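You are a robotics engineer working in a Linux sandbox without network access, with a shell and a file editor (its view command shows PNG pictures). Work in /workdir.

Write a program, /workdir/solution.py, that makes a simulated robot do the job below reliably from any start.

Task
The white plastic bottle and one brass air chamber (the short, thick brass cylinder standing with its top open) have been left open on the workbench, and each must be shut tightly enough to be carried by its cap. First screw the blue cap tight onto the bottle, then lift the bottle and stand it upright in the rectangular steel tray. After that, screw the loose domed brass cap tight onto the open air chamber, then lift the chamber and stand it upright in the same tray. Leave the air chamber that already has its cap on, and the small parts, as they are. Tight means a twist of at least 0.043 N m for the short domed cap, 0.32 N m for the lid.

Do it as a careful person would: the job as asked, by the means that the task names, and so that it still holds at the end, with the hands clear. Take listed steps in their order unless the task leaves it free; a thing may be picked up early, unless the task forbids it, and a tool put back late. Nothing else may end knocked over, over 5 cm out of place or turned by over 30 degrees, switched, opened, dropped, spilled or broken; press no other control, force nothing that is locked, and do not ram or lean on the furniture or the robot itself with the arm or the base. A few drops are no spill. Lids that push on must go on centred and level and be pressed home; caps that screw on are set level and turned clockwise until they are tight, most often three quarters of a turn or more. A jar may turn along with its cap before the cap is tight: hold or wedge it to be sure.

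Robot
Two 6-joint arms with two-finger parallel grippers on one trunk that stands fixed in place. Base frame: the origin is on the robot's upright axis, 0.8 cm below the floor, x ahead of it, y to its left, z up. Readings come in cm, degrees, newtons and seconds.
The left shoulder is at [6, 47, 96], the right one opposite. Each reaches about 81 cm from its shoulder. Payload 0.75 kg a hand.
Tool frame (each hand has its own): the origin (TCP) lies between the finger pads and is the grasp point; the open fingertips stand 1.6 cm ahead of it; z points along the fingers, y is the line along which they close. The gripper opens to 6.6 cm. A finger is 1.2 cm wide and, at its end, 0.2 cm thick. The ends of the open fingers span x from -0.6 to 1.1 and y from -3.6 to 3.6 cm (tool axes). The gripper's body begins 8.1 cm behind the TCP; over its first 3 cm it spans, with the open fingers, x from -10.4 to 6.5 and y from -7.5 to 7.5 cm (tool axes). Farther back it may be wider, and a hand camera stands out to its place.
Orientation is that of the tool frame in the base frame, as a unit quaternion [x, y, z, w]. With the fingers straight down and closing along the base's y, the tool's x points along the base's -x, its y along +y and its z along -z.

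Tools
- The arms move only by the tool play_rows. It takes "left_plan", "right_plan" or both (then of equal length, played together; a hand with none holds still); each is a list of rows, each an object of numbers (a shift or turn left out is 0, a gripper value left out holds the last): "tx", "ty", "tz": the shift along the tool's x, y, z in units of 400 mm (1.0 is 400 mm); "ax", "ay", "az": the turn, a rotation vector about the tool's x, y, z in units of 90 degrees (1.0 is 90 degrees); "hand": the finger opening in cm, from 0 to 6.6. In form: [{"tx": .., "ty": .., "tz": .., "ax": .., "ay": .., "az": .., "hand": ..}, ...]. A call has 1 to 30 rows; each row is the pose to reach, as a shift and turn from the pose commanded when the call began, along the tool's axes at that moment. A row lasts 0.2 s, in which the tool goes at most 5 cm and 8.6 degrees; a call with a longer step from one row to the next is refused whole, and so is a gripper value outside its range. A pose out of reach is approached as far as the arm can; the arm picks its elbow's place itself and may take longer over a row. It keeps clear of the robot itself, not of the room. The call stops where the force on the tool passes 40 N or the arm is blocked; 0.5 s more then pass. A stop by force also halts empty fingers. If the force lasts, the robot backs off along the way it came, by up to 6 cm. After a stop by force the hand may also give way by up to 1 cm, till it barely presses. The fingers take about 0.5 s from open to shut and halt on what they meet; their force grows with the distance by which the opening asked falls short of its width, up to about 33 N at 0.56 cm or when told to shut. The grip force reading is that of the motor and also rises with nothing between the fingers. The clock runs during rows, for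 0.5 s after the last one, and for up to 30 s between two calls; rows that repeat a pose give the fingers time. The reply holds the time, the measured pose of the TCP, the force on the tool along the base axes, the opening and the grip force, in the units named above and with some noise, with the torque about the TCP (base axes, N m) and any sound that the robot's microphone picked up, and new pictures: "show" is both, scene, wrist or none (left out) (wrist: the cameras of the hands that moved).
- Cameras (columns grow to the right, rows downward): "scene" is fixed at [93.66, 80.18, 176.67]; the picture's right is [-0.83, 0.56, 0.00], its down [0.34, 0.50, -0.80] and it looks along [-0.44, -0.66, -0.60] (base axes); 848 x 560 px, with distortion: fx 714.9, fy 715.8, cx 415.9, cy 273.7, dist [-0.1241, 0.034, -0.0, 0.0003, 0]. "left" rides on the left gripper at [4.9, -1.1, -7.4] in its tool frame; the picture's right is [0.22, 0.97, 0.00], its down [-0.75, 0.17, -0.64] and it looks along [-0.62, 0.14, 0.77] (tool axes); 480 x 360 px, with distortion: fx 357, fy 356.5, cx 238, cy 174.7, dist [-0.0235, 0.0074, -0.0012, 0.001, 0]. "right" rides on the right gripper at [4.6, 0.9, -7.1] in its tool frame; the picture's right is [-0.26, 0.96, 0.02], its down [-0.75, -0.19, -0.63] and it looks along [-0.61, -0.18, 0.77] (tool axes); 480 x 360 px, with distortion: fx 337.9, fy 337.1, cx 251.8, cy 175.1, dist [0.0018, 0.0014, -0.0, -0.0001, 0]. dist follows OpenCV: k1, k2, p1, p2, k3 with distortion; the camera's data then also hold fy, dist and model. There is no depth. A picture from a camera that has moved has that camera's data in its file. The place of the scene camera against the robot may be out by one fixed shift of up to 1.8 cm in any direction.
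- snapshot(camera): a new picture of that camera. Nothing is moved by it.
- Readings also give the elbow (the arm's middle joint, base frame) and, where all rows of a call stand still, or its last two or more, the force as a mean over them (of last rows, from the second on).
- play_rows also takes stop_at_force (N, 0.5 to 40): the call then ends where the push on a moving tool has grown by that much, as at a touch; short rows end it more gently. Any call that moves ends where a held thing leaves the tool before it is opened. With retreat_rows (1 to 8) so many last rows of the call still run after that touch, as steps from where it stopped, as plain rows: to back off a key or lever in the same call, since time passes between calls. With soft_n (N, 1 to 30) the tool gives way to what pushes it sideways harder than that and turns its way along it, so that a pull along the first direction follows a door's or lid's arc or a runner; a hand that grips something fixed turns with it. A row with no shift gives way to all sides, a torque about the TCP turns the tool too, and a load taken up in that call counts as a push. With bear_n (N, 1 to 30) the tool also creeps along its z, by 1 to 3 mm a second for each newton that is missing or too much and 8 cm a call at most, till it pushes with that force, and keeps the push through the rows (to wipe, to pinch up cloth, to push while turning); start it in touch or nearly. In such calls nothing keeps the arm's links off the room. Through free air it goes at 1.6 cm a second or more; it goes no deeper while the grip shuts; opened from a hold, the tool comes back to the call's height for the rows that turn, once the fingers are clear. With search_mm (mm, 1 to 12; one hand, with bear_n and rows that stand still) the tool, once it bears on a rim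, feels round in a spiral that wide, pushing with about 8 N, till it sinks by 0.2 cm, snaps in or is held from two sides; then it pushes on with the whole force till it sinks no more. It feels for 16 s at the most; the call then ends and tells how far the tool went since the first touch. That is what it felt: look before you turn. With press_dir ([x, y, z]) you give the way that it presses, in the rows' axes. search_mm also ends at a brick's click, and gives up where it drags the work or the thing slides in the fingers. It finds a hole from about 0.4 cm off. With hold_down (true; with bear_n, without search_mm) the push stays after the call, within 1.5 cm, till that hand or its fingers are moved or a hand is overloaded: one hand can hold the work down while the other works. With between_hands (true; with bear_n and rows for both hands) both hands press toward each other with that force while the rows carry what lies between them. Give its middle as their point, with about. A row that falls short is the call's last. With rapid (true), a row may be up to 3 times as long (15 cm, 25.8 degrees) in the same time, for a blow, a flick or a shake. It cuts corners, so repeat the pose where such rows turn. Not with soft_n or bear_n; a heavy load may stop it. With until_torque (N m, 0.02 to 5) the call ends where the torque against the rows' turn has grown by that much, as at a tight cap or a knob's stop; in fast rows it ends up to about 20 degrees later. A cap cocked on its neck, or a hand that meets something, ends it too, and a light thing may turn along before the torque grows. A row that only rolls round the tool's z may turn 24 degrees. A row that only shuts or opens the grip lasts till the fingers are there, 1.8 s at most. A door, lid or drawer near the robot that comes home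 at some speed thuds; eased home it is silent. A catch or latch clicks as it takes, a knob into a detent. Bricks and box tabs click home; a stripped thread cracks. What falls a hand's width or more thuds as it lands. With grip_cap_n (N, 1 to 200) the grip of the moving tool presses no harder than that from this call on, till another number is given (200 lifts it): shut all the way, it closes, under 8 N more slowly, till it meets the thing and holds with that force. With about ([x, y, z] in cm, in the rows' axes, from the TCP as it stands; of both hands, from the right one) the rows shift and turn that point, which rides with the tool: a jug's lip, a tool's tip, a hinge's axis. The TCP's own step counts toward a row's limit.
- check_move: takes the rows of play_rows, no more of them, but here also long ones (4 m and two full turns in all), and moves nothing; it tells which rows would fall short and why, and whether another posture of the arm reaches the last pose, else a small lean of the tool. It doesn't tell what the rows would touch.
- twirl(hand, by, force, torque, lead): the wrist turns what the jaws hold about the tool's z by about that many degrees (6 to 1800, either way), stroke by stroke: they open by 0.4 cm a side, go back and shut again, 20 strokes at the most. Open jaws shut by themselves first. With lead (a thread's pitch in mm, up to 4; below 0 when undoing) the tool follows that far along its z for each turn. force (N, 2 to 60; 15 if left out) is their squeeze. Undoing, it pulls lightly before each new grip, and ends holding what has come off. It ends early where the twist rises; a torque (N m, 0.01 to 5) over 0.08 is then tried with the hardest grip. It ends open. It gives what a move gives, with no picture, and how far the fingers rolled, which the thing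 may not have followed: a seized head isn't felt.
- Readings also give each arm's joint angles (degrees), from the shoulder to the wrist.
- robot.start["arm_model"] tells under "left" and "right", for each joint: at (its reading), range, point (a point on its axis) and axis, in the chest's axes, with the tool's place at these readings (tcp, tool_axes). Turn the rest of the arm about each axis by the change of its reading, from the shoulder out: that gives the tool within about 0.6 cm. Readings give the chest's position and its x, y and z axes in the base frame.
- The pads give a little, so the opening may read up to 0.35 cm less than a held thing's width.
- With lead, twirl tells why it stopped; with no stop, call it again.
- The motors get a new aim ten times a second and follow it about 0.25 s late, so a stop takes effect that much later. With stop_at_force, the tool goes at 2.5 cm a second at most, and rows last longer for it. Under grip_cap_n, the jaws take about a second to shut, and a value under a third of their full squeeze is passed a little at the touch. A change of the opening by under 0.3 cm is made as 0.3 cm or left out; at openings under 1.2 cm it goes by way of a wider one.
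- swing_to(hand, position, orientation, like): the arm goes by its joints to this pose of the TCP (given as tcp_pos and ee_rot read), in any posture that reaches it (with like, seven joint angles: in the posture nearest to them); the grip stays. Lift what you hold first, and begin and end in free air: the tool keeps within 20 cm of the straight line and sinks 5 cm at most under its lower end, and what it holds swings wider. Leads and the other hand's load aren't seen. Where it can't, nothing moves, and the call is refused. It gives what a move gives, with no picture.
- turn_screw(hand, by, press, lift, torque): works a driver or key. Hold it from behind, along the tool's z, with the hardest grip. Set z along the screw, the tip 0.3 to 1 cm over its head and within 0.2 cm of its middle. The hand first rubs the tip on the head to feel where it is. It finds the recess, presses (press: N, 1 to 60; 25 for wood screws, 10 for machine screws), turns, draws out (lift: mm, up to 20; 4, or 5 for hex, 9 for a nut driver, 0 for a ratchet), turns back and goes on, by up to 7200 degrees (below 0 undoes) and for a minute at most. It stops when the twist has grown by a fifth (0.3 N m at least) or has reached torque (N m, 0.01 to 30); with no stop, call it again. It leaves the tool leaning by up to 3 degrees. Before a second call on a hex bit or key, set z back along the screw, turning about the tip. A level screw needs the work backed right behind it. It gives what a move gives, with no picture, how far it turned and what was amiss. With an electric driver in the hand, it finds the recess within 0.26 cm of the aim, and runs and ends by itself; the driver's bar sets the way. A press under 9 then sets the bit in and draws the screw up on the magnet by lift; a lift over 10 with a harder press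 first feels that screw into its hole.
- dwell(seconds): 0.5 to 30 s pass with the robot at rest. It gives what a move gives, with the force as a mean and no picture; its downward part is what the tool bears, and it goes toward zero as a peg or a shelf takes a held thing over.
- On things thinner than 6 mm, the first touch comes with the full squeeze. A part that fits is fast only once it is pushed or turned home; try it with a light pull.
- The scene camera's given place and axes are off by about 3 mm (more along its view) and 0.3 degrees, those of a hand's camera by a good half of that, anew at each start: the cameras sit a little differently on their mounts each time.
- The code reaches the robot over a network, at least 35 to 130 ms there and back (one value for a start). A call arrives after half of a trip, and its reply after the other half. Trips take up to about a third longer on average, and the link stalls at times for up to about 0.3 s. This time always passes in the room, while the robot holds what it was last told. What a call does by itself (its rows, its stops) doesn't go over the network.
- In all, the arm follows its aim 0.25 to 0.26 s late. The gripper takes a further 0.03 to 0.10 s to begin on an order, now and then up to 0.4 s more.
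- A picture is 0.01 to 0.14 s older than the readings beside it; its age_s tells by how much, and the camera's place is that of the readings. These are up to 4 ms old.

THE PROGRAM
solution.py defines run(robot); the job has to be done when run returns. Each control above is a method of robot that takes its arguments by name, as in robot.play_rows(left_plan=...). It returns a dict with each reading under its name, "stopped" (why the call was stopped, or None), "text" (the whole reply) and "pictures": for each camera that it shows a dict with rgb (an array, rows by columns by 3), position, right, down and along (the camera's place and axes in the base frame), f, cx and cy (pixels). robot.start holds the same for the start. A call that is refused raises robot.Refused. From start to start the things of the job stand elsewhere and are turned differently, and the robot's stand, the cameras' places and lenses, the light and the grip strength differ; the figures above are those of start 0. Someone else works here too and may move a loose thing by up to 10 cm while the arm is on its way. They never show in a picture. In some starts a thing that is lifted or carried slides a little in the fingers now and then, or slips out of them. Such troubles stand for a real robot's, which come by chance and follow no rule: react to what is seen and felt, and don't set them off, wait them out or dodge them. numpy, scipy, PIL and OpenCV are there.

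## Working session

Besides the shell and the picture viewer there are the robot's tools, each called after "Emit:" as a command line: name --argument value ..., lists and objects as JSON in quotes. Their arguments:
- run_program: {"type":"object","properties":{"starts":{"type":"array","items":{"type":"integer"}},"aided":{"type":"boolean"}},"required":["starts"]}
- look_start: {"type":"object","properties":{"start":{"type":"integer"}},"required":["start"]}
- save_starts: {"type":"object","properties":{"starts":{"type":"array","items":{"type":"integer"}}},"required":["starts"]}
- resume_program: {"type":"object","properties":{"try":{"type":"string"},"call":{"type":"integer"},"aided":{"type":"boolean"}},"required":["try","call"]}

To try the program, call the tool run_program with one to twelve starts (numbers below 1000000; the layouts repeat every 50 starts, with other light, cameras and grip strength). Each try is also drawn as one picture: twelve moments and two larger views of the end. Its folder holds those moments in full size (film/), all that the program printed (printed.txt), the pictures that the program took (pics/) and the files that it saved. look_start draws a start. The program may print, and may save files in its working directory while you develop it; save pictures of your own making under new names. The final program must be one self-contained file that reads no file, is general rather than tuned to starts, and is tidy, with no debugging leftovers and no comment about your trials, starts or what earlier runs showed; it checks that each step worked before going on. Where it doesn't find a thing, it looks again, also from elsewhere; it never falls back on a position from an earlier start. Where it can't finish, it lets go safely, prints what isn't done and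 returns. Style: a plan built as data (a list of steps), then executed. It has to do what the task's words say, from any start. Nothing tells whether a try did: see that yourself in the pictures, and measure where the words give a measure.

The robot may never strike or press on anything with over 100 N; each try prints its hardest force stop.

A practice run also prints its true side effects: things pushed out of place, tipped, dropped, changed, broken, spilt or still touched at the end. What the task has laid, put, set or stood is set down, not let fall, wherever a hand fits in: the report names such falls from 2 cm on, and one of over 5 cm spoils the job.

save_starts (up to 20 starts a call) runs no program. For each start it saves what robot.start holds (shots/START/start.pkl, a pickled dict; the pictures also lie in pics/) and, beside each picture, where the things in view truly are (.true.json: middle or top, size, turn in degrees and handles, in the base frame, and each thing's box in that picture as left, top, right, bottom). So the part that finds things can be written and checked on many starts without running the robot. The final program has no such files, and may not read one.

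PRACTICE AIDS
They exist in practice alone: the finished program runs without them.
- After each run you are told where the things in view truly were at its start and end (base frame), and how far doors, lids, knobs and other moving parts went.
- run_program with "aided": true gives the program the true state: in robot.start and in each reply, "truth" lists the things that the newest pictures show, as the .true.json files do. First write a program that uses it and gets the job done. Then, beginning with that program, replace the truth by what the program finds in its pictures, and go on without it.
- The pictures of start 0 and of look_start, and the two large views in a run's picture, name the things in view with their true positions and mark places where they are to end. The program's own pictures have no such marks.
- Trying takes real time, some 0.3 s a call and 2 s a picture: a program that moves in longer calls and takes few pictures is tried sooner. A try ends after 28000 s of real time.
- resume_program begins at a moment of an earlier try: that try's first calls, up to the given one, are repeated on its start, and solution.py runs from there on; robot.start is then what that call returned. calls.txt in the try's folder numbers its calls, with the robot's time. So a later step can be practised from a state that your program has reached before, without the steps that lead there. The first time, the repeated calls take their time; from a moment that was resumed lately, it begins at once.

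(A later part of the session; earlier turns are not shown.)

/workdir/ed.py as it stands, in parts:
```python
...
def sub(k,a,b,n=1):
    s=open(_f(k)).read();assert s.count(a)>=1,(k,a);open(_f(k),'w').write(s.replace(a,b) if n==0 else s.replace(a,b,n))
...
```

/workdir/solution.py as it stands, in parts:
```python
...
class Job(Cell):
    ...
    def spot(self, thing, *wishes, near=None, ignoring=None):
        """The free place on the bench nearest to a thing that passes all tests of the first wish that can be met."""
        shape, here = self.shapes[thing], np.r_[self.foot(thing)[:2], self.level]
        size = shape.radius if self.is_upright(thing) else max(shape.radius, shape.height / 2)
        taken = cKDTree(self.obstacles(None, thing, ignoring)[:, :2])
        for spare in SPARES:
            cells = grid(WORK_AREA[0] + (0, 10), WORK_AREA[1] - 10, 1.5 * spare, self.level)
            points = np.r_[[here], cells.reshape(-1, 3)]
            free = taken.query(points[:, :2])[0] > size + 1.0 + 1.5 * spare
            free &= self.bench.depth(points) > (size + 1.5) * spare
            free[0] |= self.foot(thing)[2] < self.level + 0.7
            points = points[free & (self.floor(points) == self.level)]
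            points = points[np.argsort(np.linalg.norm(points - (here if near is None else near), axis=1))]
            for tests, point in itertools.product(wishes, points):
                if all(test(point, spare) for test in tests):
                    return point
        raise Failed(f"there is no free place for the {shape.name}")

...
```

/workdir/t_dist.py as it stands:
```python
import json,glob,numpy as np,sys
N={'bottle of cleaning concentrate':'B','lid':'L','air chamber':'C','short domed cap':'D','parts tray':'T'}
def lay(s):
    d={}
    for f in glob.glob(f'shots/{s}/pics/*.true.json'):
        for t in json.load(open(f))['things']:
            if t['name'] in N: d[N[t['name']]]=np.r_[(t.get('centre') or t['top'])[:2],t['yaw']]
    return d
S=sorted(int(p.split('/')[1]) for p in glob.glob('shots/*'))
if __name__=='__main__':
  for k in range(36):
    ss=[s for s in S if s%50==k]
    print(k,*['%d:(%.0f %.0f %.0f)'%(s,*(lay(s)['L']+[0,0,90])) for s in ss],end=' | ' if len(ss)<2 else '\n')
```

```bash
cd /workdir && cat src/70_cell.py && cat src/55_find.py
```

```text
# ---------------------------------------------------------------- both arms at the bench: looking and moving

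# Poses of the left hand (x, y, height over the bench, heading, lean); the right hand's are their mirror images.
PARK = (22, 42, 28, 0, 0)
SURVEYS = [[(16, 32, 28, -5, 0), (15, 13, 28, -15, 0), (26, 36, 28, -70, 0), (28, 12, 26, 55, 0),
            (44, 33, 25, -115, 0), (28, 22, 32, -45, 20), (26, 8, 26, 5, 15), (42, 22, 25, -25, 10)],
           [(36, 44, 26, -20, 0), (44, 42, 26, -150, 0), (36, 26, 26, 40, 0), (36, 22, 26, -140, 0),
            (34, 16, 26, -50, 5), (22, 20, 27, 20, 0)]]
THINGS = {"bottle": BOTTLE, "tray": TRAY, "chamber": CHAMBER, "lid": LID, "dome": DOME}
VESSEL_OF = {"lid": "bottle", "dome": "chamber"}
START_HEIGHT = 27.4  # about how high over the bench the hands begin
EASY_REACH = 67.0    # the things of the job are seldom farther than this from both shoulders
CLUTTER_HEIGHT = 2.0
TRAY_FLOOR = 0.4
TRUNK = (0.0, 0.0, 0.0, 200.0, 4.0)


class Cell:
    """The two arms, the bench, and what is known of each thing of the job."""

    def __init__(self, robot):
        self.link = Link(robot)
        self.left, self.right = Arm(self.link, "left"), Arm(self.link, "right")
        self.arms = {"left": self.left, "right": self.right}
        self.level = min(arm.tool()[2, 3] for arm in self.arms.values()) - START_HEIGHT
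        self.bench = None
        self.shapes = dict(THINGS)
        self.poses = {}  # a cap has none of its own while it is on its vessel
        self.tight = set()

    def other(self, arm):
        return self.left if arm is self.right else self.right

    def pose(self, thing):
        for arm in (self.right, self.left):
            if arm.holds(thing):
                return arm.tool() @ arm.held
        return self.poses[thing]

    def foot(self, thing):
        return self.shapes[thing].underside(self.pose(thing))

    def note(self, thing, pose):
        self.poses[thing] = pose
        for arm in self.arms.values():
            if arm.holds(thing):
                arm.held = inverse(arm.tool()) @ pose

    def floor(self, points):
        """The height of what things rest on at these points: the bench, or the tray's floor."""
        if "tray" not in self.poses:
            return self.level
        inside = np.abs(carry(inverse(self.poses["tray"]), points * [1, 1, 0] + self.level * UP)[..., :2]) < TRAY.half
        return self.level + TRAY_FLOOR * inside.all(-1)

    def is_capped(self, vessel):
        return self.shapes[vessel] is not THINGS[vessel]

    def is_tight(self, vessel):
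        return vessel in self.tight

    def is_upright(self, thing):
        return thing in self.poses and angle_between(self.pose(thing)[:3, 2], UP) < 10

    def is_in_tray(self, vessel):
        return self.is_tight(vessel) and self.is_upright(vessel) and self.floor(self.foot(vessel)) > self.level

    def things_but(self, *left_out):
        return [(self.shapes[thing], self.pose(thing)) for thing in self.poses if thing not in left_out]

    def obstacles(self, arm, *left_out):
        """Upright rods (x, y, bottom, top, radius) for all that an arm must keep clear of."""
        points = [carry(pose, shape.cloud) for shape, pose in self.things_but(*left_out)]
        points += [self.bench.clutter + CLUTTER_HEIGHT * UP] if self.bench else []
        rods = [np.c_[each[:, :2], 0 * each[:, 2], each[:, 2], np.full(len(each), 0.2)] for each in points]
        if arm:
            other = self.other(arm)
            rods.append(other.balls(other.posture(), other.opening())[:, [0, 1, 2, 2, 3]])
        return np.concatenate(rods + [[TRUNK]])

    def clearance(self, balls, rods):
        heights = balls[:, 2:3]
        above = np.maximum(np.maximum(heights - rods[:, 3], rods[:, 2] - heights), 0)
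        gaps = np.hypot(cdist(balls[:, :2], rods[:, :2]), above) - rods[:, 4]
        return min((gaps.min(1) - balls[:, 3]).min(), (balls[:, 2] - 2 * balls[:, 3]).min() - self.level + 2.5)

    def routes(self, arm, start, end):
        """Ways from one posture to another, with their costs: direct, over the top and round the side."""
        first, last = (arm.chain.forward(q)[:3, 3] for q in (start, end))
        sideways, step = unit(np.cross(last - first, UP)), abs(last[2] - first[2])
        for rise, aside in itertools.product((-step, -step / 2, 0, 2, 4.5, 8, 13, 20), (0, 6, -6, 13, -13)):
            height = max(first[2], last[2]) + rise
            a, b = (np.r_[point[:2], max(point[2], height)] for point in (first, last))
            vias = [(start, a, height > first[2] + 0.5), ((start + end) / 2, (a + b) / 2 + aside * sideways, aside),
                    (end, b, height > last[2] + 0.5)]
            route = [start] + [arm.chain.carried(q, point) for q, point, needed in vias if needed] + [end]
            yield max(rise, 0) * (6 if arm.grip else 2) + abs(aside) + 2 * len(route), route

    def travel(self, arm, pose):
        """Take the hand, with what it holds, to a pose by the shortest and lowest way that is clear."""
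        rods = self.obstacles(arm, arm.grip and arm.grip.thing)

        def room(q):
            balls = arm.balls(q, arm.opening())
            if arm.grip:
                load = carry(arm.chain.forward(q) @ arm.held, self.shapes[arm.grip.thing].cloud)
                balls = np.r_[balls, np.c_[load, np.zeros(len(load))]]
            return self.clearance(balls, rods)

        def risk(a, b):
            gaps = [room(q) for q in arm.chain.line(a, b, np.linspace(0, 1, int(np.abs(b - a)[:5].max() / 2.5) + 8))]
            wanted = min([5.0 if arm.chain.is_swing(a, b) else 3.0] + gaps[:1] * (a is start) + gaps[-1:] * (b is end))
            return np.inf if min(gaps) < least else 12 * max(wanted - min(gaps), 0) ** 2

        start, end = arm.posture(), arm.solve(pose)
        least, best, lowest_cost = min(room(start), room(end), 1.2) - 0.5, None, np.inf
        for cost, route in sorted(self.routes(arm, start, end), key=lambda each: each[0]):
            for a, b in zip(route, route[1:]):
                cost += risk(a, b) if cost < lowest_cost else 0
            if cost < lowest_cost:
                best, lowest_cost = route, cost
        if best is None:
            raise Failed(f"the {arm.side} hand has no clear way to {pose[:3, 3].round(1)}")
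        for a, b in zip(best, best[1:]):
            aloft = not arm.grip and min(arm.chain.forward(q)[2, 3] for q in (a, b)) > self.level + 24
            if aloft or arm.chain.is_swing(a, b):
                arm.swing(b)
            else:
                arm.glide(arm.chain.forward(b), 1.5 if arm.grip else 3.0)

    def station(self, arm, x, y, height, heading, lean):
        mirror = np.sign(arm.chain.shoulder[1])
        return hand_pose((x, y * mirror, self.level + height), heading * mirror, lean)

    def park(self, side):
        arm = self.arms[side]
        pose = self.station(arm, *PARK)
        if np.linalg.norm((arm.tool() - pose)[:3, 3]) > 3:
            self.travel(arm, pose)

    def look(self, arm):
        """A picture from a hand's camera, with the other arm masked out."""
        view, other = View(arm, self.link("snapshot", camera=arm.side)["pictures"][arm.side]), self.other(arm)
        for *centre, radius in other.balls(other.posture(), other.opening()):
            if (centre - view.pose[:3, 3]) @ view.pose[:3, 2] > radius:
                view.cover(view.clear, centre + 0.9 * ring(radius, 0) @ view.pose[:3, :3].T, 1)
        return view

    def look_from(self, arm, pose):
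        self.travel(arm, pose)
        self.link("dwell", seconds=0.5)
        return self.look(arm)

    def viewpoints(self, arm, thing):
        """Poses for looking at a thing from well above, the one from which most of it shows first."""
        other, rods, found = self.other(arm), self.obstacles(arm), []
        targets = carry(self.pose(thing), self.shapes[thing].cloud)
        screens = np.concatenate([other.balls(other.posture(), other.opening())]
                                 + [np.insert(carry(pose, shape.cloud), 3, 0, 1)
                                    for shape, pose in self.things_but(thing)])
        for yaw, lean in itertools.product(range(-80, 81, 20), range(0, 40, 5)):
            above = arm.toward(np.r_[self.foot(thing)[:2], self.level + 25], lean, yaw)
            heading = unit(np.cross(above[:3, 1], UP))
            pose = shift(*heading * (5 + lean / 8 - 30 * np.tan(np.radians(27 + lean)))) @ above
            q = arm.chain.solve(pose, REACH + 1)
            if q is not None and self.clearance(arm.balls(q, FULL_OPEN), rods) > 3:
                eye = (pose @ arm.mount)[:3, 3]
                lines = np.linspace(eye, targets, 40)[:-2]
                blocked = (cdist(lines.reshape(-1, 3), screens[:, :3]) < screens[:, 3] + 1).any(1)
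                found.append((blocked.reshape(lines.shape[:2]).any(0).mean() + lean / 120 + abs(yaw) / 1000, pose))
        return [pose for _, pose in sorted(found, key=lambda each: each[0])]

    def sees(self, thing, view, loose=False):
        """Whether a picture shows a thing about where it should be; if so, its pose is refined."""
        shape = self.shapes[thing]
        fit = find_nearby(shape, self.pose(thing), [view], self.things_but(thing), loose)
        if fit.support > shape.sure:
            self.note(thing, fit.pose)
        return fit.support > shape.sure

    def sees_in_hand(self, arm):
        """Whether a hand's camera shows what that hand holds; if so, its pose is refined."""
        thing, shape = arm.grip.thing, self.shapes[arm.grip.thing]
        fit = find_in_hand(shape, arm.tool() @ arm.held, self.look(arm), arm.grip.depth)
        if fit.support > shape.sure:
            self.note(thing, fit.pose)
        return fit.support > shape.sure

    def sight(self, arm, thing, loose=False):
        """Refine a thing's pose from where the hand is."""
        if not self.sees(thing, self.look(arm), loose):
            raise Failed(f"the {self.shapes[thing].name} is not seen where it should be")

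    def inspect(self, arm, thing, loose=False):
        """Refine a thing's pose from above, trying further viewpoints where one does not show it."""
        arm.set_opening(FULL_OPEN)
        if not any(self.sees(thing, self.look_from(arm, pose), loose) for pose in self.viewpoints(arm, thing)[:5:2]):
            raise Failed(f"the {self.shapes[thing].name} is not seen from above where it should be")

    def confirm(self, arm, thing):
        """Check that a thing still stands where it was measured."""
        shape, spread = self.shapes[thing], [0.15, 0.15, 0.1, 0.5, 0.5, 0.5]
        fit = fit_shape(shape, self.pose(thing), [self.look(arm)], spread, (0.3, 0.1, 0.0), self.things_but(thing))
        if fit.support < 0.45:
            raise Failed(f"the {shape.name} is no longer where it was")

    def find(self, thing, views):
        """Find a thing anywhere in these pictures; once the work has begun it may also have fallen over."""
        def odds(fit):
            distance = min(np.linalg.norm(fit.pose[:3, 3] - arm.chain.shoulder) for arm in self.arms.values())
            return fit.evidence * (1.0 if distance < EASY_REACH else 0.5)

        self.poses.pop(thing, None)
        shape, others = self.shapes[thing], self.things_but()
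        tips = (0, 90, 180) if self.bench and shape is not TRAY else (0,)
        fits = [fit for tip in tips for fit in find_anywhere(shape, tip, self.floor, views, others)]
        for fit in sorted(fits, key=odds, reverse=True):
            taken = any(other.gap(place, shape.middle(fit.pose)) < 0.5 for other, place in others
                        if TRAY not in (shape, other))
            if fit.support > shape.sure and not taken and not (self.bench and self.bench.explains(shape, fit)):
                ways = [fit.pose, shape.reversed(fit.pose)] if is_lying(fit.pose) else []
                fits = [fit] + [find_nearby(shape, pose, views, others) for pose in ways]
                self.poses[thing] = max(fits, key=lambda each: each.evidence).pose
                return

    def find_all(self, views):
        """Find all things anew, with any cap that has come off again; returns the names of the missing."""
        self.poses = {}
        for thing in THINGS:
            if not self.is_tight(VESSEL_OF.get(thing)):
                self.find(thing, views)
        for cap, vessel in VESSEL_OF.items():
            if cap in self.poses and self.is_capped(vessel):
                self.shapes[vessel] = THINGS[vessel]
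                self.find(vessel, views)
        return [shape.name for thing, shape in self.shapes.items()
                if thing not in self.poses and not (thing in VESSEL_OF and self.is_capped(VESSEL_OF[thing]))]

    def survey(self):
        """Picture the bench from many sides and find the things; the first pictures also calibrate the arms."""
        views = []
        for side, arm in self.arms.items():
            self.park(side)
            arm.set_opening(FULL_OPEN)
        for stations in SURVEYS:
            for side, arm in self.arms.items():
                views += [self.look_from(arm, self.station(arm, *station)) for station in stations]
                self.park(side)
            if not self.bench:
                self.level = calibrate([self.left, self.right], views)
            if not (missing := self.find_all(views)):
                self.bench = self.bench or Bench(self.level, views, self.things_but())
                return
        raise Failed("not found: " + ", ".join(missing))


# ---------------------------------------------------------------- finding things on the bench

WORK_AREA = np.array([(14.0, -54.0), (78.0, 54.0)])  # corners of what the hands can reach
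SLANTS = 12


def grid(low, high, step, height):
    x, y = np.meshgrid(np.arange(low[0], high[0], step), np.arange(low[1], high[1], step), indexing="ij")
    return np.dstack([x, y, np.full(x.shape, height)])


@functools.lru_cache(maxsize=28)
def edge_maps(view):
    """For each slant, a picture of how much an edge of that slant stands out from its surroundings."""
    gx, gy = (slope / FINE for slope in view.slopes)
    xx, xy, yy = (gx * gx).mean(2), (gx * gy).mean(2), (gy * gy).mean(2)
    maps = []
    for angle in np.arange(SLANTS) * np.pi / SLANTS:
        across = np.clip(xx * np.cos(angle) ** 2 + xy * np.sin(2 * angle) + yy * np.sin(angle) ** 2, 0, xx + yy)
        edges = np.clip((np.sqrt(across) - 1.5 * np.sqrt(xx + yy - across) - 0.7) / 2.5, 0, 1).astype(np.float32)
        edges = cv2.dilate(edges * view.clear, np.ones((5, 5)))
        maps.append((cv2.blur(edges, (3, 3)) - cv2.blur(edges, (41, 41))) * view.clear)
    return np.rint(FINE * np.array(maps)).astype(np.int8)


def likely_places(shape, stances, cells, views, count, tile=22):
    """Slide the shape over a grid in each stance; returns the poses where its outline meets the most edges."""
    votes, weights = np.zeros((2, len(stances)) + cells.shape[:2])
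    for view in views:
        middles = view.project(cells + shape.middle(stances[0]))
        limit = np.array(view.clear.shape[::-1]) - 1
        seen = np.all((middles > -0.1 * limit) & (middles < 1.1 * limit), axis=-1)
        for i, j in itertools.product(*(range(0, size, tile) for size in seen.shape)):
            patch = np.s_[i:i + tile, j:j + tile]
            for k, stance in enumerate(stances if seen[patch].any() else []):
                points, normals, _ = outline(shape, shift(*cells[patch][seen[patch]].mean(0)) @ stance, view, None)
                chosen = np.linspace(0, len(points), 48, endpoint=False).astype(int)
                slants = np.round(bearing(normals[chosen].T) * SLANTS / 180).astype(int) % SLANTS
                pixels = view.project(cells[patch][:, :, None] + carry(stance, points[chosen]))
                x, y = np.moveaxis(np.clip(pixels + 0.5, 0, limit).astype(int), -1, 0)
                votes[k][patch] += edge_maps(view)[slants, y, x].mean(2) * seen[patch]
                weights[k][patch] += view.clear[y, x].mean(2) * seen[patch]
    score = votes / (weights + 0.3 + 0.1 * len(views))
    best = score.max(0)
    peaks = np.argsort(-best * (best == ndimage.maximum_filter(best, 5)), axis=None)[:count]
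    return [shift(*cells[i, j]) @ stances[score[:, i, j].argmax()]
            for i, j in zip(*np.unravel_index(peaks, best.shape))]


def find_nearby(shape, guess, views, others, loose=False):
    """Fit a shape close to where it should be; a `loose` one may have slid or tilted, a lying one may have turned."""
    middle, tilt = shape.middle(guess), 4.0 if loose else 0.3
    cells, places = grid(middle[:2] - 1.5, middle[:2] + 1.6, 0.15, middle[2]), [guess]
    for yaw in range(-48, 49, 12) if is_lying(guess) else [0]:
        stances = [shift(z=rise) @ turn(z=yaw) @ shift(*-middle) @ guess
                   for rise in (np.arange(-2.1, 1, 0.3) if loose else (-0.2, 0.0, 0.2))]
        places += likely_places(shape, stances, cells, views, 1 if is_lying(guess) else 3)
    spread = [0.3, 0.3, 0.3 if loose else 0.1, tilt, tilt, 4.0]
    fits = [fit_shape(shape, pose, views, spread, (0.2, 0.1, 0.0), others) for pose in places]
    return max(fits, key=lambda fit: fit.support - 0.05 * np.linalg.norm((shape.middle(fit.pose) - middle) * [1, 1, 2]))


def find_in_hand(shape, guess, view, depth):
    """Fit a shape that is held `depth` ahead of the TCP: it may have slid down, or even swung between the pads."""
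    def merit(fit):
        moved = shape.middle(fit.pose) - shape.middle(guess)
        return fit.support - min(0.3 * np.linalg.norm(moved * [1, 1, 0.2]), 0.12)

    pads, spread = view.tool @ shift(z=depth), [0.12, 0.12, 0.12, 0.6, 0.6, 0.6]
    best = fit_shape(shape, guess, [view], spread, (0.2, 0.1, 0.0), [])
    for swings, aside, step in (([0], 0.5, 0.1), (range(-48, 49, 4), 1.2, 0.25)):
        stances = [shift(*-pads[:3, 3]) @ pads @ turn(y=swing) @ inverse(pads) @ shift(z=-slide) @ guess
                   for slide in np.arange(-0.5, 0.5 + 0.4 * shape.height, step) for swing in swings]
        cells = carry(pads, [[(x, 0, 0) for x in np.arange(-aside, aside, 0.05)]])
        best = max([best] + [fit_shape(shape, pose, [view], spread, (0.15, 0.07, 0.0), [])
                             for pose in likely_places(shape, stances, cells, [view], 4, tile=99)], key=merit)
        if best.support > shape.sure + 0.1:
            break
    return best


def find_anywhere(shape, tip, floor, views, others):
    """The likeliest fits of a shape that is tipped by this angle and rests at the height that `floor` gives."""
    oblong = shape.half.any() or tip == 90
    stances = [shape.stance(heading, tip) for heading in (range(0, 180, 12) if oblong else [0])]
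    cells = grid(*WORK_AREA, 1.0 if shape.half.any() else 0.6 if oblong else 0.4, 0.0)
    cells[..., 2] = floor(cells)
    places = likely_places(shape, stances, cells, views, 5)
    places += [shape.reversed(pose) for pose in places if tip == 90]
    return [fit_shape(shape, pose, views, [0.7, 0.7, 0.15, 0, 0, 7 * oblong], doubts, others)
            for pose in places for doubts in ((0.5, 0.2, 0.0), (0.0, 0.0))]


class Bench:
    """The bench top as it was first seen: its front edge, and the clutter on it apart from the given things."""

    def __init__(self, level, views, things):
        self.views, self.things = views, things
        cells = grid(*WORK_AREA, 0.25, level)
        texture = self.texture(cells, views)
        self.inward, self.edge = self.front_edge(cells, texture, np.array([pose[:3, 3] for _, pose in things]))
        rough = cells[::4, ::4][ndimage.median_filter(texture, 7)[::4, ::4] > 0.055]
        for shape, pose in things:
            rough = rough[shape.gap(pose, rough) > 2.0 + 0.25 * shape.height]
        self.clutter = rough[self.depth(rough) > 2.0]

    @staticmethod
    def texture(cells, views):
        """How sharply the shade changes at each cell in most of the views."""
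        layers = []
        for view in views:
            pixels = view.project(cells)
            smooth = cv2.GaussianBlur(view.rgb.astype(np.float32), (0, 0), 0.8)
            shade = cv2.GaussianBlur(np.log(sample(smooth, pixels) + 15), (0, 0), 0.8)
            slope = np.sqrt(np.square(np.gradient(shade, axis=(0, 1))).sum(0).mean(2))
            layers.append(np.where(cv2.erode(sample(view.clear, pixels), np.ones((5, 5))), slope, np.nan))
        rank = (0.4 * np.isfinite(layers).sum(0, keepdims=True)).astype(int)
        return np.nan_to_num(np.take_along_axis(np.sort(layers, 0), rank, 0)[0])

    @staticmethod
    def front_edge(cells, texture, feet):
        """The innermost long straight line between the robot and the things: its normal and its offset."""
        lines = []
        for yaw in np.arange(-20, 20.1, 0.5):
            inward = turn(z=yaw)[:3, 0]
            bins = np.maximum(cells @ inward * 2, 0).astype(int).ravel()
            strength = np.bincount(bins, np.minimum(texture, 0.1).ravel())[:int(2 * (feet @ inward).min()) + 2]
            lines.append((strength.max(), inward, np.flatnonzero(strength > 0.6 * strength.max())[-1] / 2))
        return max(lines, key=lambda line: line[0])[1:]

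    def depth(self, points):
        """How far points lie behind the front edge."""
        return points @ self.inward - self.edge

    def explains(self, shape, fit):
        """Whether a fit is about as good in the first pictures, where none of the things stood there."""
        if any(other.gap(place, shape.middle(fit.pose)) < 1.0 for other, place in self.things
               if other is shape or other is not TRAY):
            return False
        before = fit_shape(shape, fit.pose, self.views, [0.1, 0.1, 0.1, 0, 0, 0], [0.0], self.things)
        return before.support > 0.7 * fit.support
```

```bash
cd /workdir && cat src/60_arm.py && cat sim.py && cat t_many.py t_many2.py
```

```text
# ---------------------------------------------------------------- the arms

STICTION = np.array([0.12, 1.0, 0.4, 0.12, 0.15, 0.15])  # how far each joint's aim must lead it to move it
DROOP = np.array([0.0, 0.9, 0.45, 0.0, 0.0, 0.0])        # how far each joint hangs below its aim
ROW_UNITS = {"tx": 40.0, "ty": 40.0, "tz": 40.0, "ax": 90.0, "ay": 90.0, "az": 90.0}

# Balls (x, y, z, radius) round the hand in the tool frame; a finger's y is counted from its pad.
HAND_BALLS = np.array([(0, -5.2, -10, 2.6), (0, 0, -10.5, 3.2), (0, 5.2, -10, 2.6), (4.7, 0, -7.8, 2.0),
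                       (3.5, 0, -10.5, 2.8), (-4, 0, -11.5, 2.8), (-7.7, 0, -11.5, 3.2), (0, 0, -15, 3.5)])
FINGER_BALLS = np.array([(0.4, 0.2, 1.1, 0.5), (0.3, 0.5, -0.1, 0.8), (0.1, 0.9, -1.7, 1.2), (0, 1.4, -3.7, 1.8),
                         (-0.8, 1.8, -6.3, 2.1)])


def fingertip_height(tool):
    return carry(tool, [(-0.6, 0, 1.6), (1.1, 0, 1.6)])[:, 2].min()


def row(move=np.zeros(6), **more):
    return {key: float(value / size) for (key, size), value in zip(ROW_UNITS.items(), move)} | more


class Link:
    """Passes calls to the robot and keeps its newest readings."""

    def __init__(self, robot):
        self.robot, self.readings = robot, dict(robot.start)

    def __call__(self, control, **arguments):
        try:
            reply = getattr(self.robot, control)(**arguments)
        except self.robot.Refused as refusal:
            raise Failed(f"{control} was refused: {refusal}") from None
        self.readings.update(reply)
        return reply


class Arm:
    """An arm that is told true poses: it allows for its joints' offsets and stiction."""

    def __init__(self, link, side):
        self.link, self.side = link, side
        self.chain = Chain(link.readings["arm_model"][side], np.array(link.readings["chest position"]))
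        self.mount = inverse(self.read()) @ camera_pose(link.readings["pictures"][side])
        self.offsets, self.sag, self.mount_error = np.zeros(6), np.zeros(4), np.zeros(6)
        self.slack = np.zeros(6)
        self.grip = self.held = None  # how it holds a thing, and that thing's pose in the tool frame

    def reading(self, name):
        return np.array(self.link.readings[f"{self.side}_{name}"], float)

    def joints(self):
        return self.chain.from_reading(self.reading("joint angles"))

    def opening(self):
        return float(self.reading("opening"))

    def read(self):
        pose = shift(*self.reading("tcp_pos"))
        pose[:3, :3] = Rotation.from_quat(self.reading("ee_rot")).as_matrix()
        return pose

    def joint_errors(self, q):
        """True minus read joint angles: a fixed offset, and a sag that goes with the hand's leverage."""
        axes, points = self.chain.axes(q)
        lever = points[5] + 0.5 * self.chain.hand * axes[5] - points
        leverage = lever[:, 0] * axes[:, 1] - lever[:, 1] * axes[:, 0]
        return self.offsets + np.r_[0, self.sag / [40, 30, 10, 10], 0] * leverage

    def correction(self, q):
        return self.chain.forward(q + self.joint_errors(q)) @ inverse(self.chain.forward(q))

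    def tool(self):
        return self.correction(self.joints()) @ self.read()

    def posture(self):
        """The true joint angles."""
        return self.joints() + self.joint_errors(self.joints())

    def solve(self, pose, twist=0.0):
        q = self.chain.solve(pose, twist=twist)
        if q is None:
            raise Failed(f"the {self.side} hand cannot reach {pose[:3, 3].round(1)}")
        return q

    def toward(self, point, lean=0.0, yaw=0.0):
        """The tool at a point, leaning away from the shoulder and turned by `yaw` from there."""
        return hand_pose(point, bearing(point - self.chain.shoulder) + yaw, lean)

    def balls(self, q, opening):
        """Balls round the hand and the forearm at these true joint angles."""
        _, elbow, wrist, tool = self.chain.links(q)
        finger = FINGER_BALLS + [0, opening / 2, 0, 0]
        hand = np.r_[HAND_BALLS, finger, finger * [1, -1, 1, 1]]
        forearm = np.linspace(np.r_[wrist[:3, 3], 3.5], np.r_[elbow[:3, 3], 4.0], 8)
        return np.r_[np.c_[carry(tool, hand[:, :3]), hand[:, 3]], forearm]

    def lead(self, step):
        """The extra aim that carries joints across their stiction when they are to make this step."""
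        before, self.slack = self.slack, np.where(np.abs(step) > 0.03, np.sign(step) * STICTION, self.slack)
        return self.slack - before

    def play(self, rows, **options):
        """Play rows; a stop or a push leaves the joints' aim where they stand."""
        reply = self.link("play_rows", **{f"{self.side}_plan": rows}, **options)
        if reply["stopped"] or "bear_n" in options:
            self.slack = DROOP
        return reply

    def swing(self, posture):
        """Go by the joints, in free air."""
        q = posture - self.joint_errors(posture)
        self.lead(q - self.joints())
        goal = self.chain.forward(q + self.slack - DROOP)
        self.check(self.link("swing_to", hand=self.side, position=goal[:3, 3].tolist(), like=self.chain.to_reading(q),
                             orientation=Rotation.from_matrix(goal[:3, :3]).as_quat().tolist()))

    def check(self, reply):
        if reply["stopped"]:
            raise Failed(f"the {self.side} arm was stopped: {reply['stopped']}")

    def follow(self, steps):
        """Play one row for each step of the joints."""
        for first in range(0, len(steps), 30):
            q = self.joints() + self.slack - DROOP
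            origin, rows = inverse(self.chain.forward(q)), []
            for step in steps[first:first + 30]:
                q = q + step + self.lead(step)
                rows.append(row(unscrew(origin @ self.chain.forward(q))))
            self.check(self.play(rows))

    def glide(self, pose, stride=1.0):
        """Go straight to a pose, `stride` cm a row at most, with a soft start and end."""
        start, end = self.posture(), self.solve(pose, self.posture()[3])
        move = unscrew(inverse(self.tool()) @ pose)
        count = int(1.35 * max(np.linalg.norm(move[:3]) / stride, np.linalg.norm(move[3:]) / 5,
                               np.abs(end - start)[[0, 3, 5]].sum() / 7)) + 1
        times = np.arange(1, count + 1) / count
        self.follow(np.diff([start, *self.chain.line(start, end, times - 0.05 * np.sin(2 * np.pi * times))], axis=0))

    def settle(self, pose, near=(0.1, 0.1, 0.1), level=1.0, tries=10):
        """Nudge the tool until it is within `near` (tool axes) and `level` of a pose, sparing the sticky shoulder."""
        weights = 1 / np.r_[near, level, level, 3 * level]
        for _ in range(tries):
            tool = self.tool()
            miss = unscrew(inverse(tool) @ pose) * weights
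            if np.abs(miss).max() < 1:
                return
            axes, points = self.chain.axes(self.posture())
            slopes = (np.c_[np.radians(np.cross(axes, tool[:3, 3] - points)) @ tool[:3, :3], axes @ tool[:3, :3]]
                      * weights).T
            for stiffness in (1e3, 0.5):
                step = np.linalg.solve(slopes.T @ slopes + np.diag([0.2, stiffness, 0.2, 0.2, 0.2, 0.1]) ** 2,
                                       slopes.T @ miss)
                if np.abs(slopes @ step - miss).max() < 0.7:
                    break
            self.follow([0.8 * step])

    def set_opening(self, width):
        if abs(self.opening() - width) > 0.3:
            self.play([row(hand=width)] * 2)

    def roll(self, degrees, pace, sink=0.0, **options):
        """Roll about the fingers, `pace` degrees a row, going `sink` cm along them; tells why it was stopped."""
        moves = np.linspace(0, [0, 0, sink, 0, 0, degrees], int(np.clip(np.ceil(abs(degrees) / pace), 1, 30)) + 1)
        return self.play([row(move) for move in moves[1:]], **options)["stopped"]

    def bear(self, force, **options):
        """Sink straight down until what is held presses with this force."""
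        self.play([row()] * 5, bear_n=force, press_dir=(-self.tool()[2, :3]).tolist(), **options)

    def holds(self, thing):
        return bool(self.grip) and self.grip.thing == thing

    def has_lost_hold(self):
        return self.opening() < self.grip.width - 0.8


"""planner-only simulation: ideal arms, no vision.  python sim.py [v] start:dx:dy ..."""
from offl import *
import t_dist,builtins
ST=pickle.load(open('/workdir/shots/0/start.pkl','rb'))
P=np.concatenate(pickle.load(open('/workdir/clutter.pkl','rb')));u,c=np.unique(P.round(),axis=0,return_counts=True);CL=u[c>5]*[1,1,0]
CL=np.r_[CL,grid((-7,57),(13,73),1.5,0).reshape(-1,3)]
class Ideal(Arm):
    def joints(s): return s.q
    def posture(s): return s.q
    def opening(s): return s.op
    def tool(s): return s.chain.forward(s.q)
    def swing(s,q): s.q=q
    def follow(s,steps): s.q=s.q+np.sum(steps,0)
    def settle(s,pose,*a,**k):
        q=s.chain.solve(pose,twist=s.q[3]);s.q=s.q if q is None else q
        d=s.chain.upper+s.chain.fore-np.linalg.norm(s.chain.links(s.q)[2][:3,3]-s.chain.shoulder);s.least=min(s.least,d if q is not None else -1)
    def set_opening(s,w): s.op=w
    def roll(s,d,*a,**k): s.q=s.q+[0,0,0,0,0,d]
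    def bear(s,*a,**k): pass
class Sim(Job):
    def __init__(s,start,dx,dy,verbose=False,moves={}):
        Job.__init__(s,Fake(ST));s.verbose=verbose;s.takes=0
        d=t_dist.lay(start);d.setdefault('D',d['L']+turn(z=d['L'][2]+90)[:3,:3]@[2.9,15,0]);d.setdefault('T',np.r_[d['L'][:2]+[0,-36],30.])
        s.level=[t for t in json.load(open(f'/workdir/shots/{start}/pics/000_scene.true.json'))['things'] if t['name']=='lid'][0]['foot_top_z'][0]
        F=shift(d['L'][0]+dx,d['L'][1]+dy,s.level)@turn(z=d['L'][2]+90)
        for k,n in zip('BTCLD',THINGS): s.poses[n]=shift(*d[k][:2]+[dx,dy]+moves.get(k,0),s.level)@turn(z=d[k][2])
        b=s.bench=Bench.__new__(Bench);b.inward=F[:3,0];b.edge=F[:3,3]@b.inward-10.4;c=carry(F,CL);b.clutter=c[(c[:,0]<74)&(abs(c[:,1])<54)]
        for a in s.arms.values(): a.__class__=Ideal;a.q=a.solve(s.station(a,*PARK));a.op=6.6;a.least=99
        s.link=lambda *a,**k:None
    def look(s,arm): return None
    def sees(s,*a,**k): return True
    def sees_in_hand(s,arm): return True
    def confirm(s,*a): pass
    def survey(s): s.park('left');s.park('right')
    def close(s,grip):
        a=s.arms[grip.side];a.set_opening=lambda w:setattr(a,'op',grip.width-.3);Job.close(s,grip);del a.set_opening
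    def lift(s,side):
        s.takes+=1;Job.lift(s,side);g=s.arms[side].grip
        if s.verbose: print('  lift',side,g.thing,g.lean,s.foot(g.thing)[:2].round(1),end='')
    def set_down(s,side):
        Job.set_down(s,side)
        if s.verbose: print(' ->',s.foot(s.arms[side].grip.thing)[:2].round(1))
    def tighten(s,t): s.regrip(t.cap);s.tight.add(t.cap.thing)
import json
def go(start,dx,dy,verbose=False,moves={},prep=None):
    j=Sim(start,dx,dy,verbose,moves);t=time.time()
    if prep and prep(j) is False: return None
    try:
        for st in stages_left(j):
            for step in st.steps: getattr(j,step[0].__name__)(*step[1:])
        r='ok'
    except Failed as f: r=f'FAIL {PLAN.index(st)}.{step[0].__name__}: {f}'
    return f'{start}:{dx}:{dy} {r} lifts{j.takes} least {j.left.least:.1f} {j.right.least:.1f} {time.time()-t:.0f}s'
if __name__=='__main__':
    v=sys.argv[1]=='v'
    for a in sys.argv[1+v:]: print(go(*map(int,(a+':0:0').split(':')[:3]),v))
from sim import *
rng=np.random.default_rng(int(sys.argv[1]));n=0
while n<int(sys.argv[2]):
    s=int(rng.integers(36));dx=int(rng.choice([-5,0,0,5,5,10,10,15,20]));dy=int(rng.choice([-20,-15,-10,-5,-5,0,0,5,10]));d=t_dist.lay(s)
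    r={k:[np.hypot(v[0]+dx-6,v[1]+dy-y) for y in (47,-47)] for k,v in d.items()}
    if max(min(v) for v in r.values())>66.5 or d['L'][0]+dx>55: continue
    n+=1;print(go(s,dx,dy),flush=True)
from sim import *
rng=np.random.default_rng(int(sys.argv[1]));n=0
while n<int(sys.argv[2]):
    s=int(rng.choice([k for k in t_dist.S]));mv=(turn(z=rng.uniform(0,360))[:2,0]*rng.uniform(5,10)).round(1);k=rng.choice(list('CCCCBBLDT'));th=dict(zip('BTCLD',THINGS))[k]
    def prep(j):
        sh=j.shapes[th];f=j.foot(th)
        return bool(j.bench.depth(f)>sh.radius+sh.half.max()-1.5 and sh.gap(j.pose(th),j.obstacles(None,th)[:,:3]*[1,1,0]+(j.level+1)*UP).min()>.7 and min(np.linalg.norm(f-a.chain.shoulder) for a in j.arms.values())<72 and (k=='T' or j.floor(f)==j.level))
    r=go(s,0,0,False,{k:mv},prep)
    if r: n+=1;print(r,k,mv,flush=True)
```

```bash
cd /workdir && export OMP_NUM_THREADS=1 OPENBLAS_NUM_THREADS=1 && cat offl.py | head -30; cat ed.py; cat src/*.py dev.py > solution.py; time python sim.py v 176:0:0 176:1:0 176:2:0
```

```text
import glob,pickle,time,sys
exec(''.join(open(f).read() for f in sorted(glob.glob('/workdir/src/*.py'))))
from tool_mont import mont
np.set_printoptions(precision=2,suppress=True,linewidth=200)
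class Fake:
    def __init__(s,st): s.start=st if 'left' in (st.get('pictures') or {}) else dict(pickle.load(open('/workdir/shots/0/start.pkl','rb')),**{k:v for k,v in st.items() if k!='pictures'})
def replay(run):
    L=pickle.load(open(f'/workdir/runs/{run}/log.pkl','rb'))
    link=Link(Fake(L[0][2]));arms={h:Arm(link,h) for h in('left','right')};V=[]
    for i,(n,k,r) in enumerate(L):
        link.readings.update(r)
        for h,p in (r.get('pictures') or {}).items():
            if h in arms:
                if isinstance(p['rgb'],bytes): p=dict(p,rgb=cv2.imdecode(np.frombuffer(p['rgb'],np.uint8),1))
                v=View(arms[h],p);v.call=i;v.truth=r.get('truth');V.append(v)
    return L,arms,V
def tr(L): return {t['name']:t for l in L[::-1] for t in l[2].get('truth') or []}
NM={'bottle of cleaning concentrate':BOTTLE,'lid':LID,'air chamber':CHAMBER,'short domed cap':DOME,'steel parts tray':TRAY}
def draw(shape,pose,v,size=300,others=(),pad=10):
    P,N,_=outline(shape,pose,v,unobstructed(v,carry(pose,shape.height/2*UP),others))
    if len(P)<8: return None
    u=v.project(carry(pose,P));lo,hi=u.min(0),u.max(0);c=(lo+hi)/2;w=(hi-lo).max()+2*pad;s=size/w
    A=np.array([[s,0,size/2-s*c[0]],[0,s,size/2-s*c[1]]])
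    im=cv2.warpAffine((255*(v.rgb[...,::-1]/255.)**.75).astype(np.uint8),A,(size,size),flags=cv2.INTER_CUBIC)
    for p in u@A[:,:2].T+A[:,2]: cv2.circle(im,tuple(np.round(p*8).astype(int)),7,(0,255,0),-1,cv2.LINE_AA,3)
    cv2.putText(im,str(getattr(v,'call','')),(2,12),0,.4,(0,255,255))
    return im
def replay2(run,state):
    z,P,A,model=pickle.load(open(f'/workdir/runs/{state}/state.pkl','rb'))
    L=pickle.load(open(f'/workdir/runs/{run}/log.pkl','rb'));_,arms,_=replay(state);link=arms['left'].link;V=[]
import glob
def _f(k): return glob.glob(f'/workdir/src/{k}*.py')[0] if k[0].isdigit() else '/workdir/'+k
def sub(k,a,b,n=1):
    s=open(_f(k)).read();assert s.count(a)>=1,(k,a);open(_f(k),'w').write(s.replace(a,b) if n==0 else s.replace(a,b,n))
def between(k,a,b,new):
    s=open(_f(k)).read();i=s.index(a);j=s.index(b,i) if b else len(s);open(_f(k),'w').write(s[:i]+new+s[j:])
  lift right bottle 85 [46.7  8.9] -> [48.5 -5. ]
  lift left lid 25 [53.8  9.1] -> [54.5 31. ]
  lift right bottle 85 [48.5 -5. ] -> [45.1 19.7]
  lift left lid 0.0 [54.5 31. ]  lift right bottle 85 [45.1 19.7] -> [ 62.1 -23.4]
  lift left chamber 35 [66.3 21.5] -> [53. 28.]
  lift left dome 15 [57.3 24. ] -> [51.5 22. ]
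  lift left dome 0.0 [51.5 22. ]  lift left chamber 0.0 [53. 28.] -> [46.4 19. ]
  lift left chamber 25 [46.4 19. ] -> [47.  4.]
  lift right chamber 35 [47.  4.] -> [ 55.2 -27.7]
176:0:0 ok lifts11 least 1.9 1.8 6s
  lift right bottle 85 [47.7  8.9] -> [50.  -6.5]
176:1:0 FAIL 0.arrange: there is no free place for the bottle lifts1 least 99.0 10.3 2s
  lift right bottle 85 [48.7  8.9] -> [50. -5.]
176:2:0 FAIL 0.arrange: there is no free place for the bottle lifts1 least 99.0 9.7 2s
real	0m10.085s
user	0m9.986s
sys	0m0.068s
```

```bash
cd /workdir && cat src/20_geometry.py
```

```text
# ---------------------------------------------------------------- geometry

UP = np.array([0.0, 0.0, 1.0])
REACH = 2.5  # how far an arm stays short of its full stretch, where its joints' friction reads as a great force


def unit(vector):
    return vector / np.maximum(np.linalg.norm(vector, axis=-1, keepdims=True), 1e-9)


def shift(x=0.0, y=0.0, z=0.0):
    pose = np.eye(4)
    pose[:3, 3] = x, y, z
    return pose


def turn(x=0.0, y=0.0, z=0.0):
    pose = np.eye(4)
    pose[:3, :3] = cv2.Rodrigues(np.radians(np.array([x, y, z], float)))[0]
    return pose


def screw(vector):
    """The pose made of a shift vector[:3] and a rotation vector vector[3:]."""
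    return shift(*vector[:3]) @ turn(*vector[3:])


def unscrew(pose):
    return np.r_[pose[:3, 3], Rotation.from_matrix(pose[:3, :3]).as_rotvec(degrees=True)]


def inverse(pose):
    return np.linalg.inv(pose)


def carry(pose, points):
    return np.asarray(points) @ pose[:3, :3].T + pose[:3, 3]


def hand_pose(position, heading, lean=0.0):
    """Fingers down, leaning by `lean` toward `heading`, which is also where the camera looks."""
    return shift(*position) @ turn(z=heading) @ turn(y=180.0 - lean)


def bearing(vector):
    return np.degrees(np.arctan2(vector[1], vector[0]))


def wrap(angle):
    return (angle + 180.0) % 360.0 - 180.0


def angle_between(a, b):
    return np.degrees(np.arccos(np.clip(unit(a) @ unit(b), -1.0, 1.0)))


def is_lying(pose):
    return abs(pose[2, 2]) < 0.5


def robust_fit(residuals, start, spread, scale, rounds=3, centre=0.0):
    """Gauss-Newton with a Cauchy loss of width `scale` and a Gaussian prior on the unknowns."""
    x, spread = np.array(start, float), np.asarray(spread, float)
    for _ in range(rounds):
        r = residuals(x) / scale
        slopes = np.stack([(residuals(x + 1e-3 * d) / scale - r) / 1e-3 for d in np.diag(spread)], 1)
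        weighted = slopes.T / (1.0 + r * r)
        x -= spread * np.linalg.solve(weighted @ slopes + np.eye(len(x)), weighted @ r + (x - centre) / spread)
    return x


class Chain:
    """One arm's six joints: waist, shoulder, elbow, forearm roll, wrist pitch and wrist roll."""

    USED = [0, 1, 3, 4, 5, 6]

    def __init__(self, model, chest):
        points = np.array(model["point"] + [model["tcp"]])
        self.shoulder = points[1] + chest
        self.upper, self.fore, self.hand = np.linalg.norm(np.diff(points[[1, 3, 5, 7]], axis=0), axis=1)
        self.crook = angle_between(points[5] - points[3], points[3] - points[1]) - model["at"][3]
        mirror = np.sign(model["axis"][0][2])
        self.signs = np.array([mirror, 1, 1, mirror, 1, mirror])
        self.low, self.high = np.array(model["range"])[self.USED].T

    def from_reading(self, angles):
        return np.array(angles)[self.USED] * self.signs

    def to_reading(self, joints):
        return np.insert(joints * self.signs, 2, 0.0).tolist()

    def links(self, q):
        """Frames at the shoulder, the elbow, the wrist and the tool."""
        shoulder = shift(*self.shoulder) @ turn(z=q[0]) @ turn(y=q[1])
        elbow = shoulder @ turn(y=-self.crook) @ shift(z=self.upper) @ turn(y=q[2] + self.crook)
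        wrist = elbow @ shift(z=self.fore) @ turn(z=q[3]) @ turn(y=q[4])
        return shoulder, elbow, wrist, wrist @ turn(z=q[5]) @ shift(z=self.hand)

    def forward(self, q):
        return self.links(q)[3]

    def axes(self, q):
        """Each joint's axis and a point on it."""
        shoulder, elbow, wrist, _ = (frame[:3].T for frame in self.links(q))
        return (np.array([UP, shoulder[1], elbow[1], elbow[2], wrist[1], wrist[2]]),
                np.array([shoulder[3], shoulder[3], elbow[3], wrist[3], wrist[3], wrist[3]]))

    def solve(self, pose, margin=0.0, twist=0.0):
        """Elbow-up joint angles for a tool pose, with the forearm roll near `twist`; None if it is out of reach."""
        wrist = pose[:3, 3] - self.hand * pose[:3, 2] - self.shoulder
        span = np.linalg.norm(wrist)
        if not 12.0 < span < self.upper + self.fore - margin:
            return None
        elbow = np.arccos((span ** 2 - self.upper ** 2 - self.fore ** 2) / (2 * self.upper * self.fore))
        lift = (np.arctan2(np.hypot(*wrist[:2]), wrist[2])
                - np.arctan2(self.fore * np.sin(elbow), self.upper + self.fore * np.cos(elbow)))
        waist, lift, elbow = bearing(wrist), np.degrees(lift) + self.crook, np.degrees(elbow) - self.crook
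        rest = turn(y=-lift - elbow) @ turn(z=-waist) @ pose
        twist = twist + wrap(2 * (bearing(rest[:3, 2]) - twist)) / 2
        rest = turn(z=-twist) @ rest
        pitch = bearing(rest[[2, 0], 2])
        q = np.array([waist, lift, elbow, twist, pitch, bearing((turn(y=-pitch) @ rest)[:3, 0])])
        return q if np.all((q > self.low + 2 * margin) & (q < self.high - 2 * margin)) else None

    def is_swing(self, start, end):
        """Whether a move passes near the straight wrist, where it has to be made by the joints."""
        return start[4] * end[4] < 0 or min(abs(start[4]), abs(end[4])) < 6

    def line(self, start, end, shares):
        """Joint angles at these shares of a move; the tool goes straight unless the move is a swing."""
        first, last = self.forward(start)[:3, 3], self.forward(end)[:3, 3]
        for share in shares:
            q = start + share * (end - start)
            pose = self.forward(q)
            pose[:3, 3] = first + share * (last - first)
            straight = None if self.is_swing(start, end) else self.solve(pose, twist=q[3])
            yield q if straight is None else straight

    def carried(self, q, position):
        """Joint angles with the tool taken, as it leans, to a position, or as far toward it as the arm reaches."""
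        pose, outward = self.forward(q), (position - self.shoulder) * [1, 1, 0]
        pose = turn(z=bearing(outward) - bearing(pose[:3, 3] - self.shoulder)) @ pose
        for short in range(30):
            pose[:3, 3] = position - short * unit(outward)
            if (found := self.solve(pose, REACH, q[3])) is not None:
                return found
        return q
```

```bash
cd /workdir && ls runs | tail -20; ls runs/034_start176 runs/034_start176/pics | head -50
```

```text
027_start30
027_start31
027_start32
027_start33
028_start3
028_start34
028_start55
028_start58
028_start59
028_start62
034_start120
034_start176
034_start56
034_start62
034_start68
035_start120
035_start15
035_start16
035_start24
035_start29
runs/034_start176:
calls.txt
film
film.png
log.pkl
pics
printed.txt
solution.py
state.pkl
trace.txt

runs/034_start176/pics:
000_left.json
000_left.png
000_right.json
000_right.png
000_scene.json
000_scene.png
006_left.json
006_left.png
009_left.json
009_left.png
013_left.json
013_left.png
017_left.json
017_left.png
020_left.json
020_left.png
024_left.json
024_left.png
027_left.json
027_left.png
031_left.json
031_left.png
036_right.json
036_right.png
039_right.json
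039_right.png
043_right.json
043_right.png
046_right.json
046_right.png
050_right.json
050_right.png
053_right.json
053_right.png
057_right.json
057_right.png
060_right.json
060_right.png
```

```bash
cd /workdir && python - <<'E'
import cv2,numpy as np
r='runs/034_start176/pics/'
a=cv2.imread(r+'000_scene.png');b=[cv2.imread(r+n) for n in('024_left.png','027_left.png')]
b=np.vstack(b);b=cv2.resize(b,(int(480*560/720),560))
cv2.imwrite('/tmp/a.png',np.hstack([a,b]))
E
```

```text
(no output)
```

View /tmp/a.png

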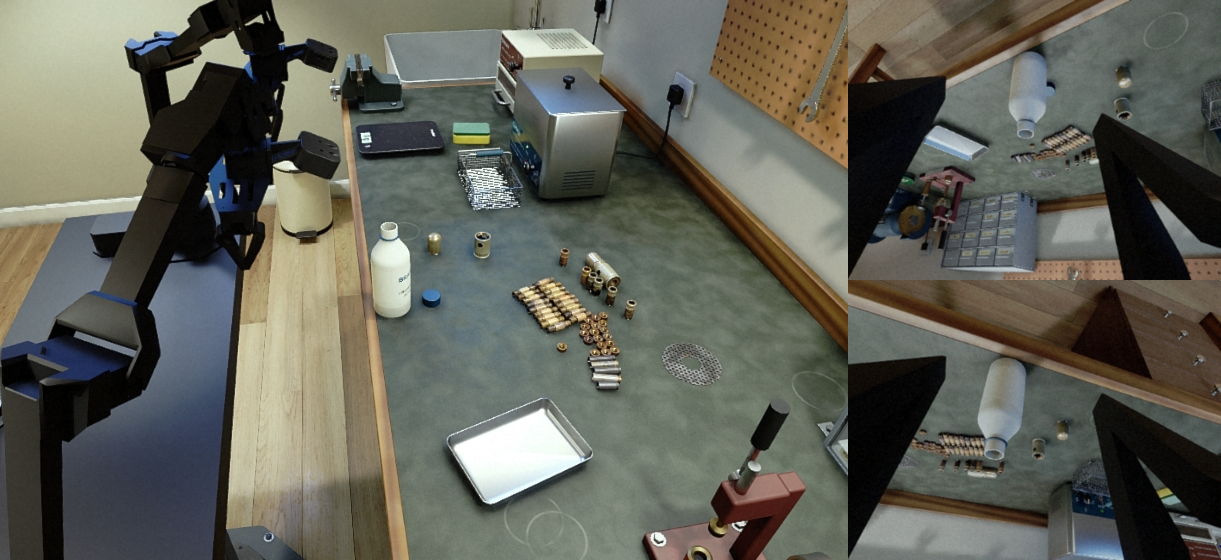

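```bash
cd /workdir && export OMP_NUM_THREADS=1 OPENBLAS_NUM_THREADS=1 && python - <<'E'
from ed import *
sub('80',"(size + 1.5) * spare\n","(size + 1.5) * spare ** 2\n")
E
cat src/*.py dev.py > solution.py; time python sim.py v 176:0:0 176:1:0 176:2:0; (python t_many.py 1 30 > /tmp/m1.txt & python t_many2.py 2 30 > /tmp/m2.txt & wait); grep -c ok /tmp/m1.txt /tmp/m2.txt; grep FAIL /tmp/m1.txt /tmp/m2.txt
```

```text
  lift right bottle 85 [46.7  8.9] -> [48.5 -5. ]
  lift left lid 25 [53.8  9.1] -> [54.5 29.5]
  lift right bottle 85 [48.5 -5. ] -> [44.4 18.6]
  lift left lid 0.0 [54.5 29.5]  lift right bottle 85 [44.4 18.6] -> [ 62.1 -23.4]
  lift left chamber 35 [66.3 21.5] -> [53. 28.]
  lift left dome 15 [57.3 24. ] -> [51.5 22. ]
  lift left dome 0.0 [51.5 22. ]  lift left chamber 0.0 [53. 28.] -> [46.4 19. ]
  lift left chamber 25 [46.4 19. ] -> [47.  4.]
  lift right chamber 35 [47.  4.] -> [ 55.2 -27.7]
176:0:0 ok lifts11 least 1.9 3.2 6s
  lift right bottle 85 [47.7  8.9] -> [50.  -6.5]
  lift left lid 25 [54.8  9.1] -> [54.5 31. ]
  lift right bottle 85 [50.  -6.5] -> [45.1 19.8]
  lift left lid 0.0 [54.5 31. ]  lift right bottle 85 [45.1 19.7] -> [ 63.1 -23.4]
  lift left chamber 50 [67.3 21.5] -> [53. 28.]
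  lift left dome 15 [58.3 24. ] -> [51.5 22. ]
  lift left dome 0.0 [51.5 22. ]  lift left chamber 0.0 [53. 28.] -> [46.4 19. ]
  lift left chamber 25 [46.4 19. ] -> [48.5  2.5]
  lift right chamber 35 [48.5  2.5] -> [ 56.2 -27.7]
176:1:0 ok lifts11 least 1.9 1.8 6s
  lift right bottle 85 [48.7  8.9] -> [50. -5.]
176:2:0 FAIL 0.arrange: there is no free place for the bottle lifts1 least 99.0 9.7 2s
/tmp/m1.txt:30
/tmp/m2.txt:30
real	0m15.156s
user	0m15.113s
sys	0m0.032s
```

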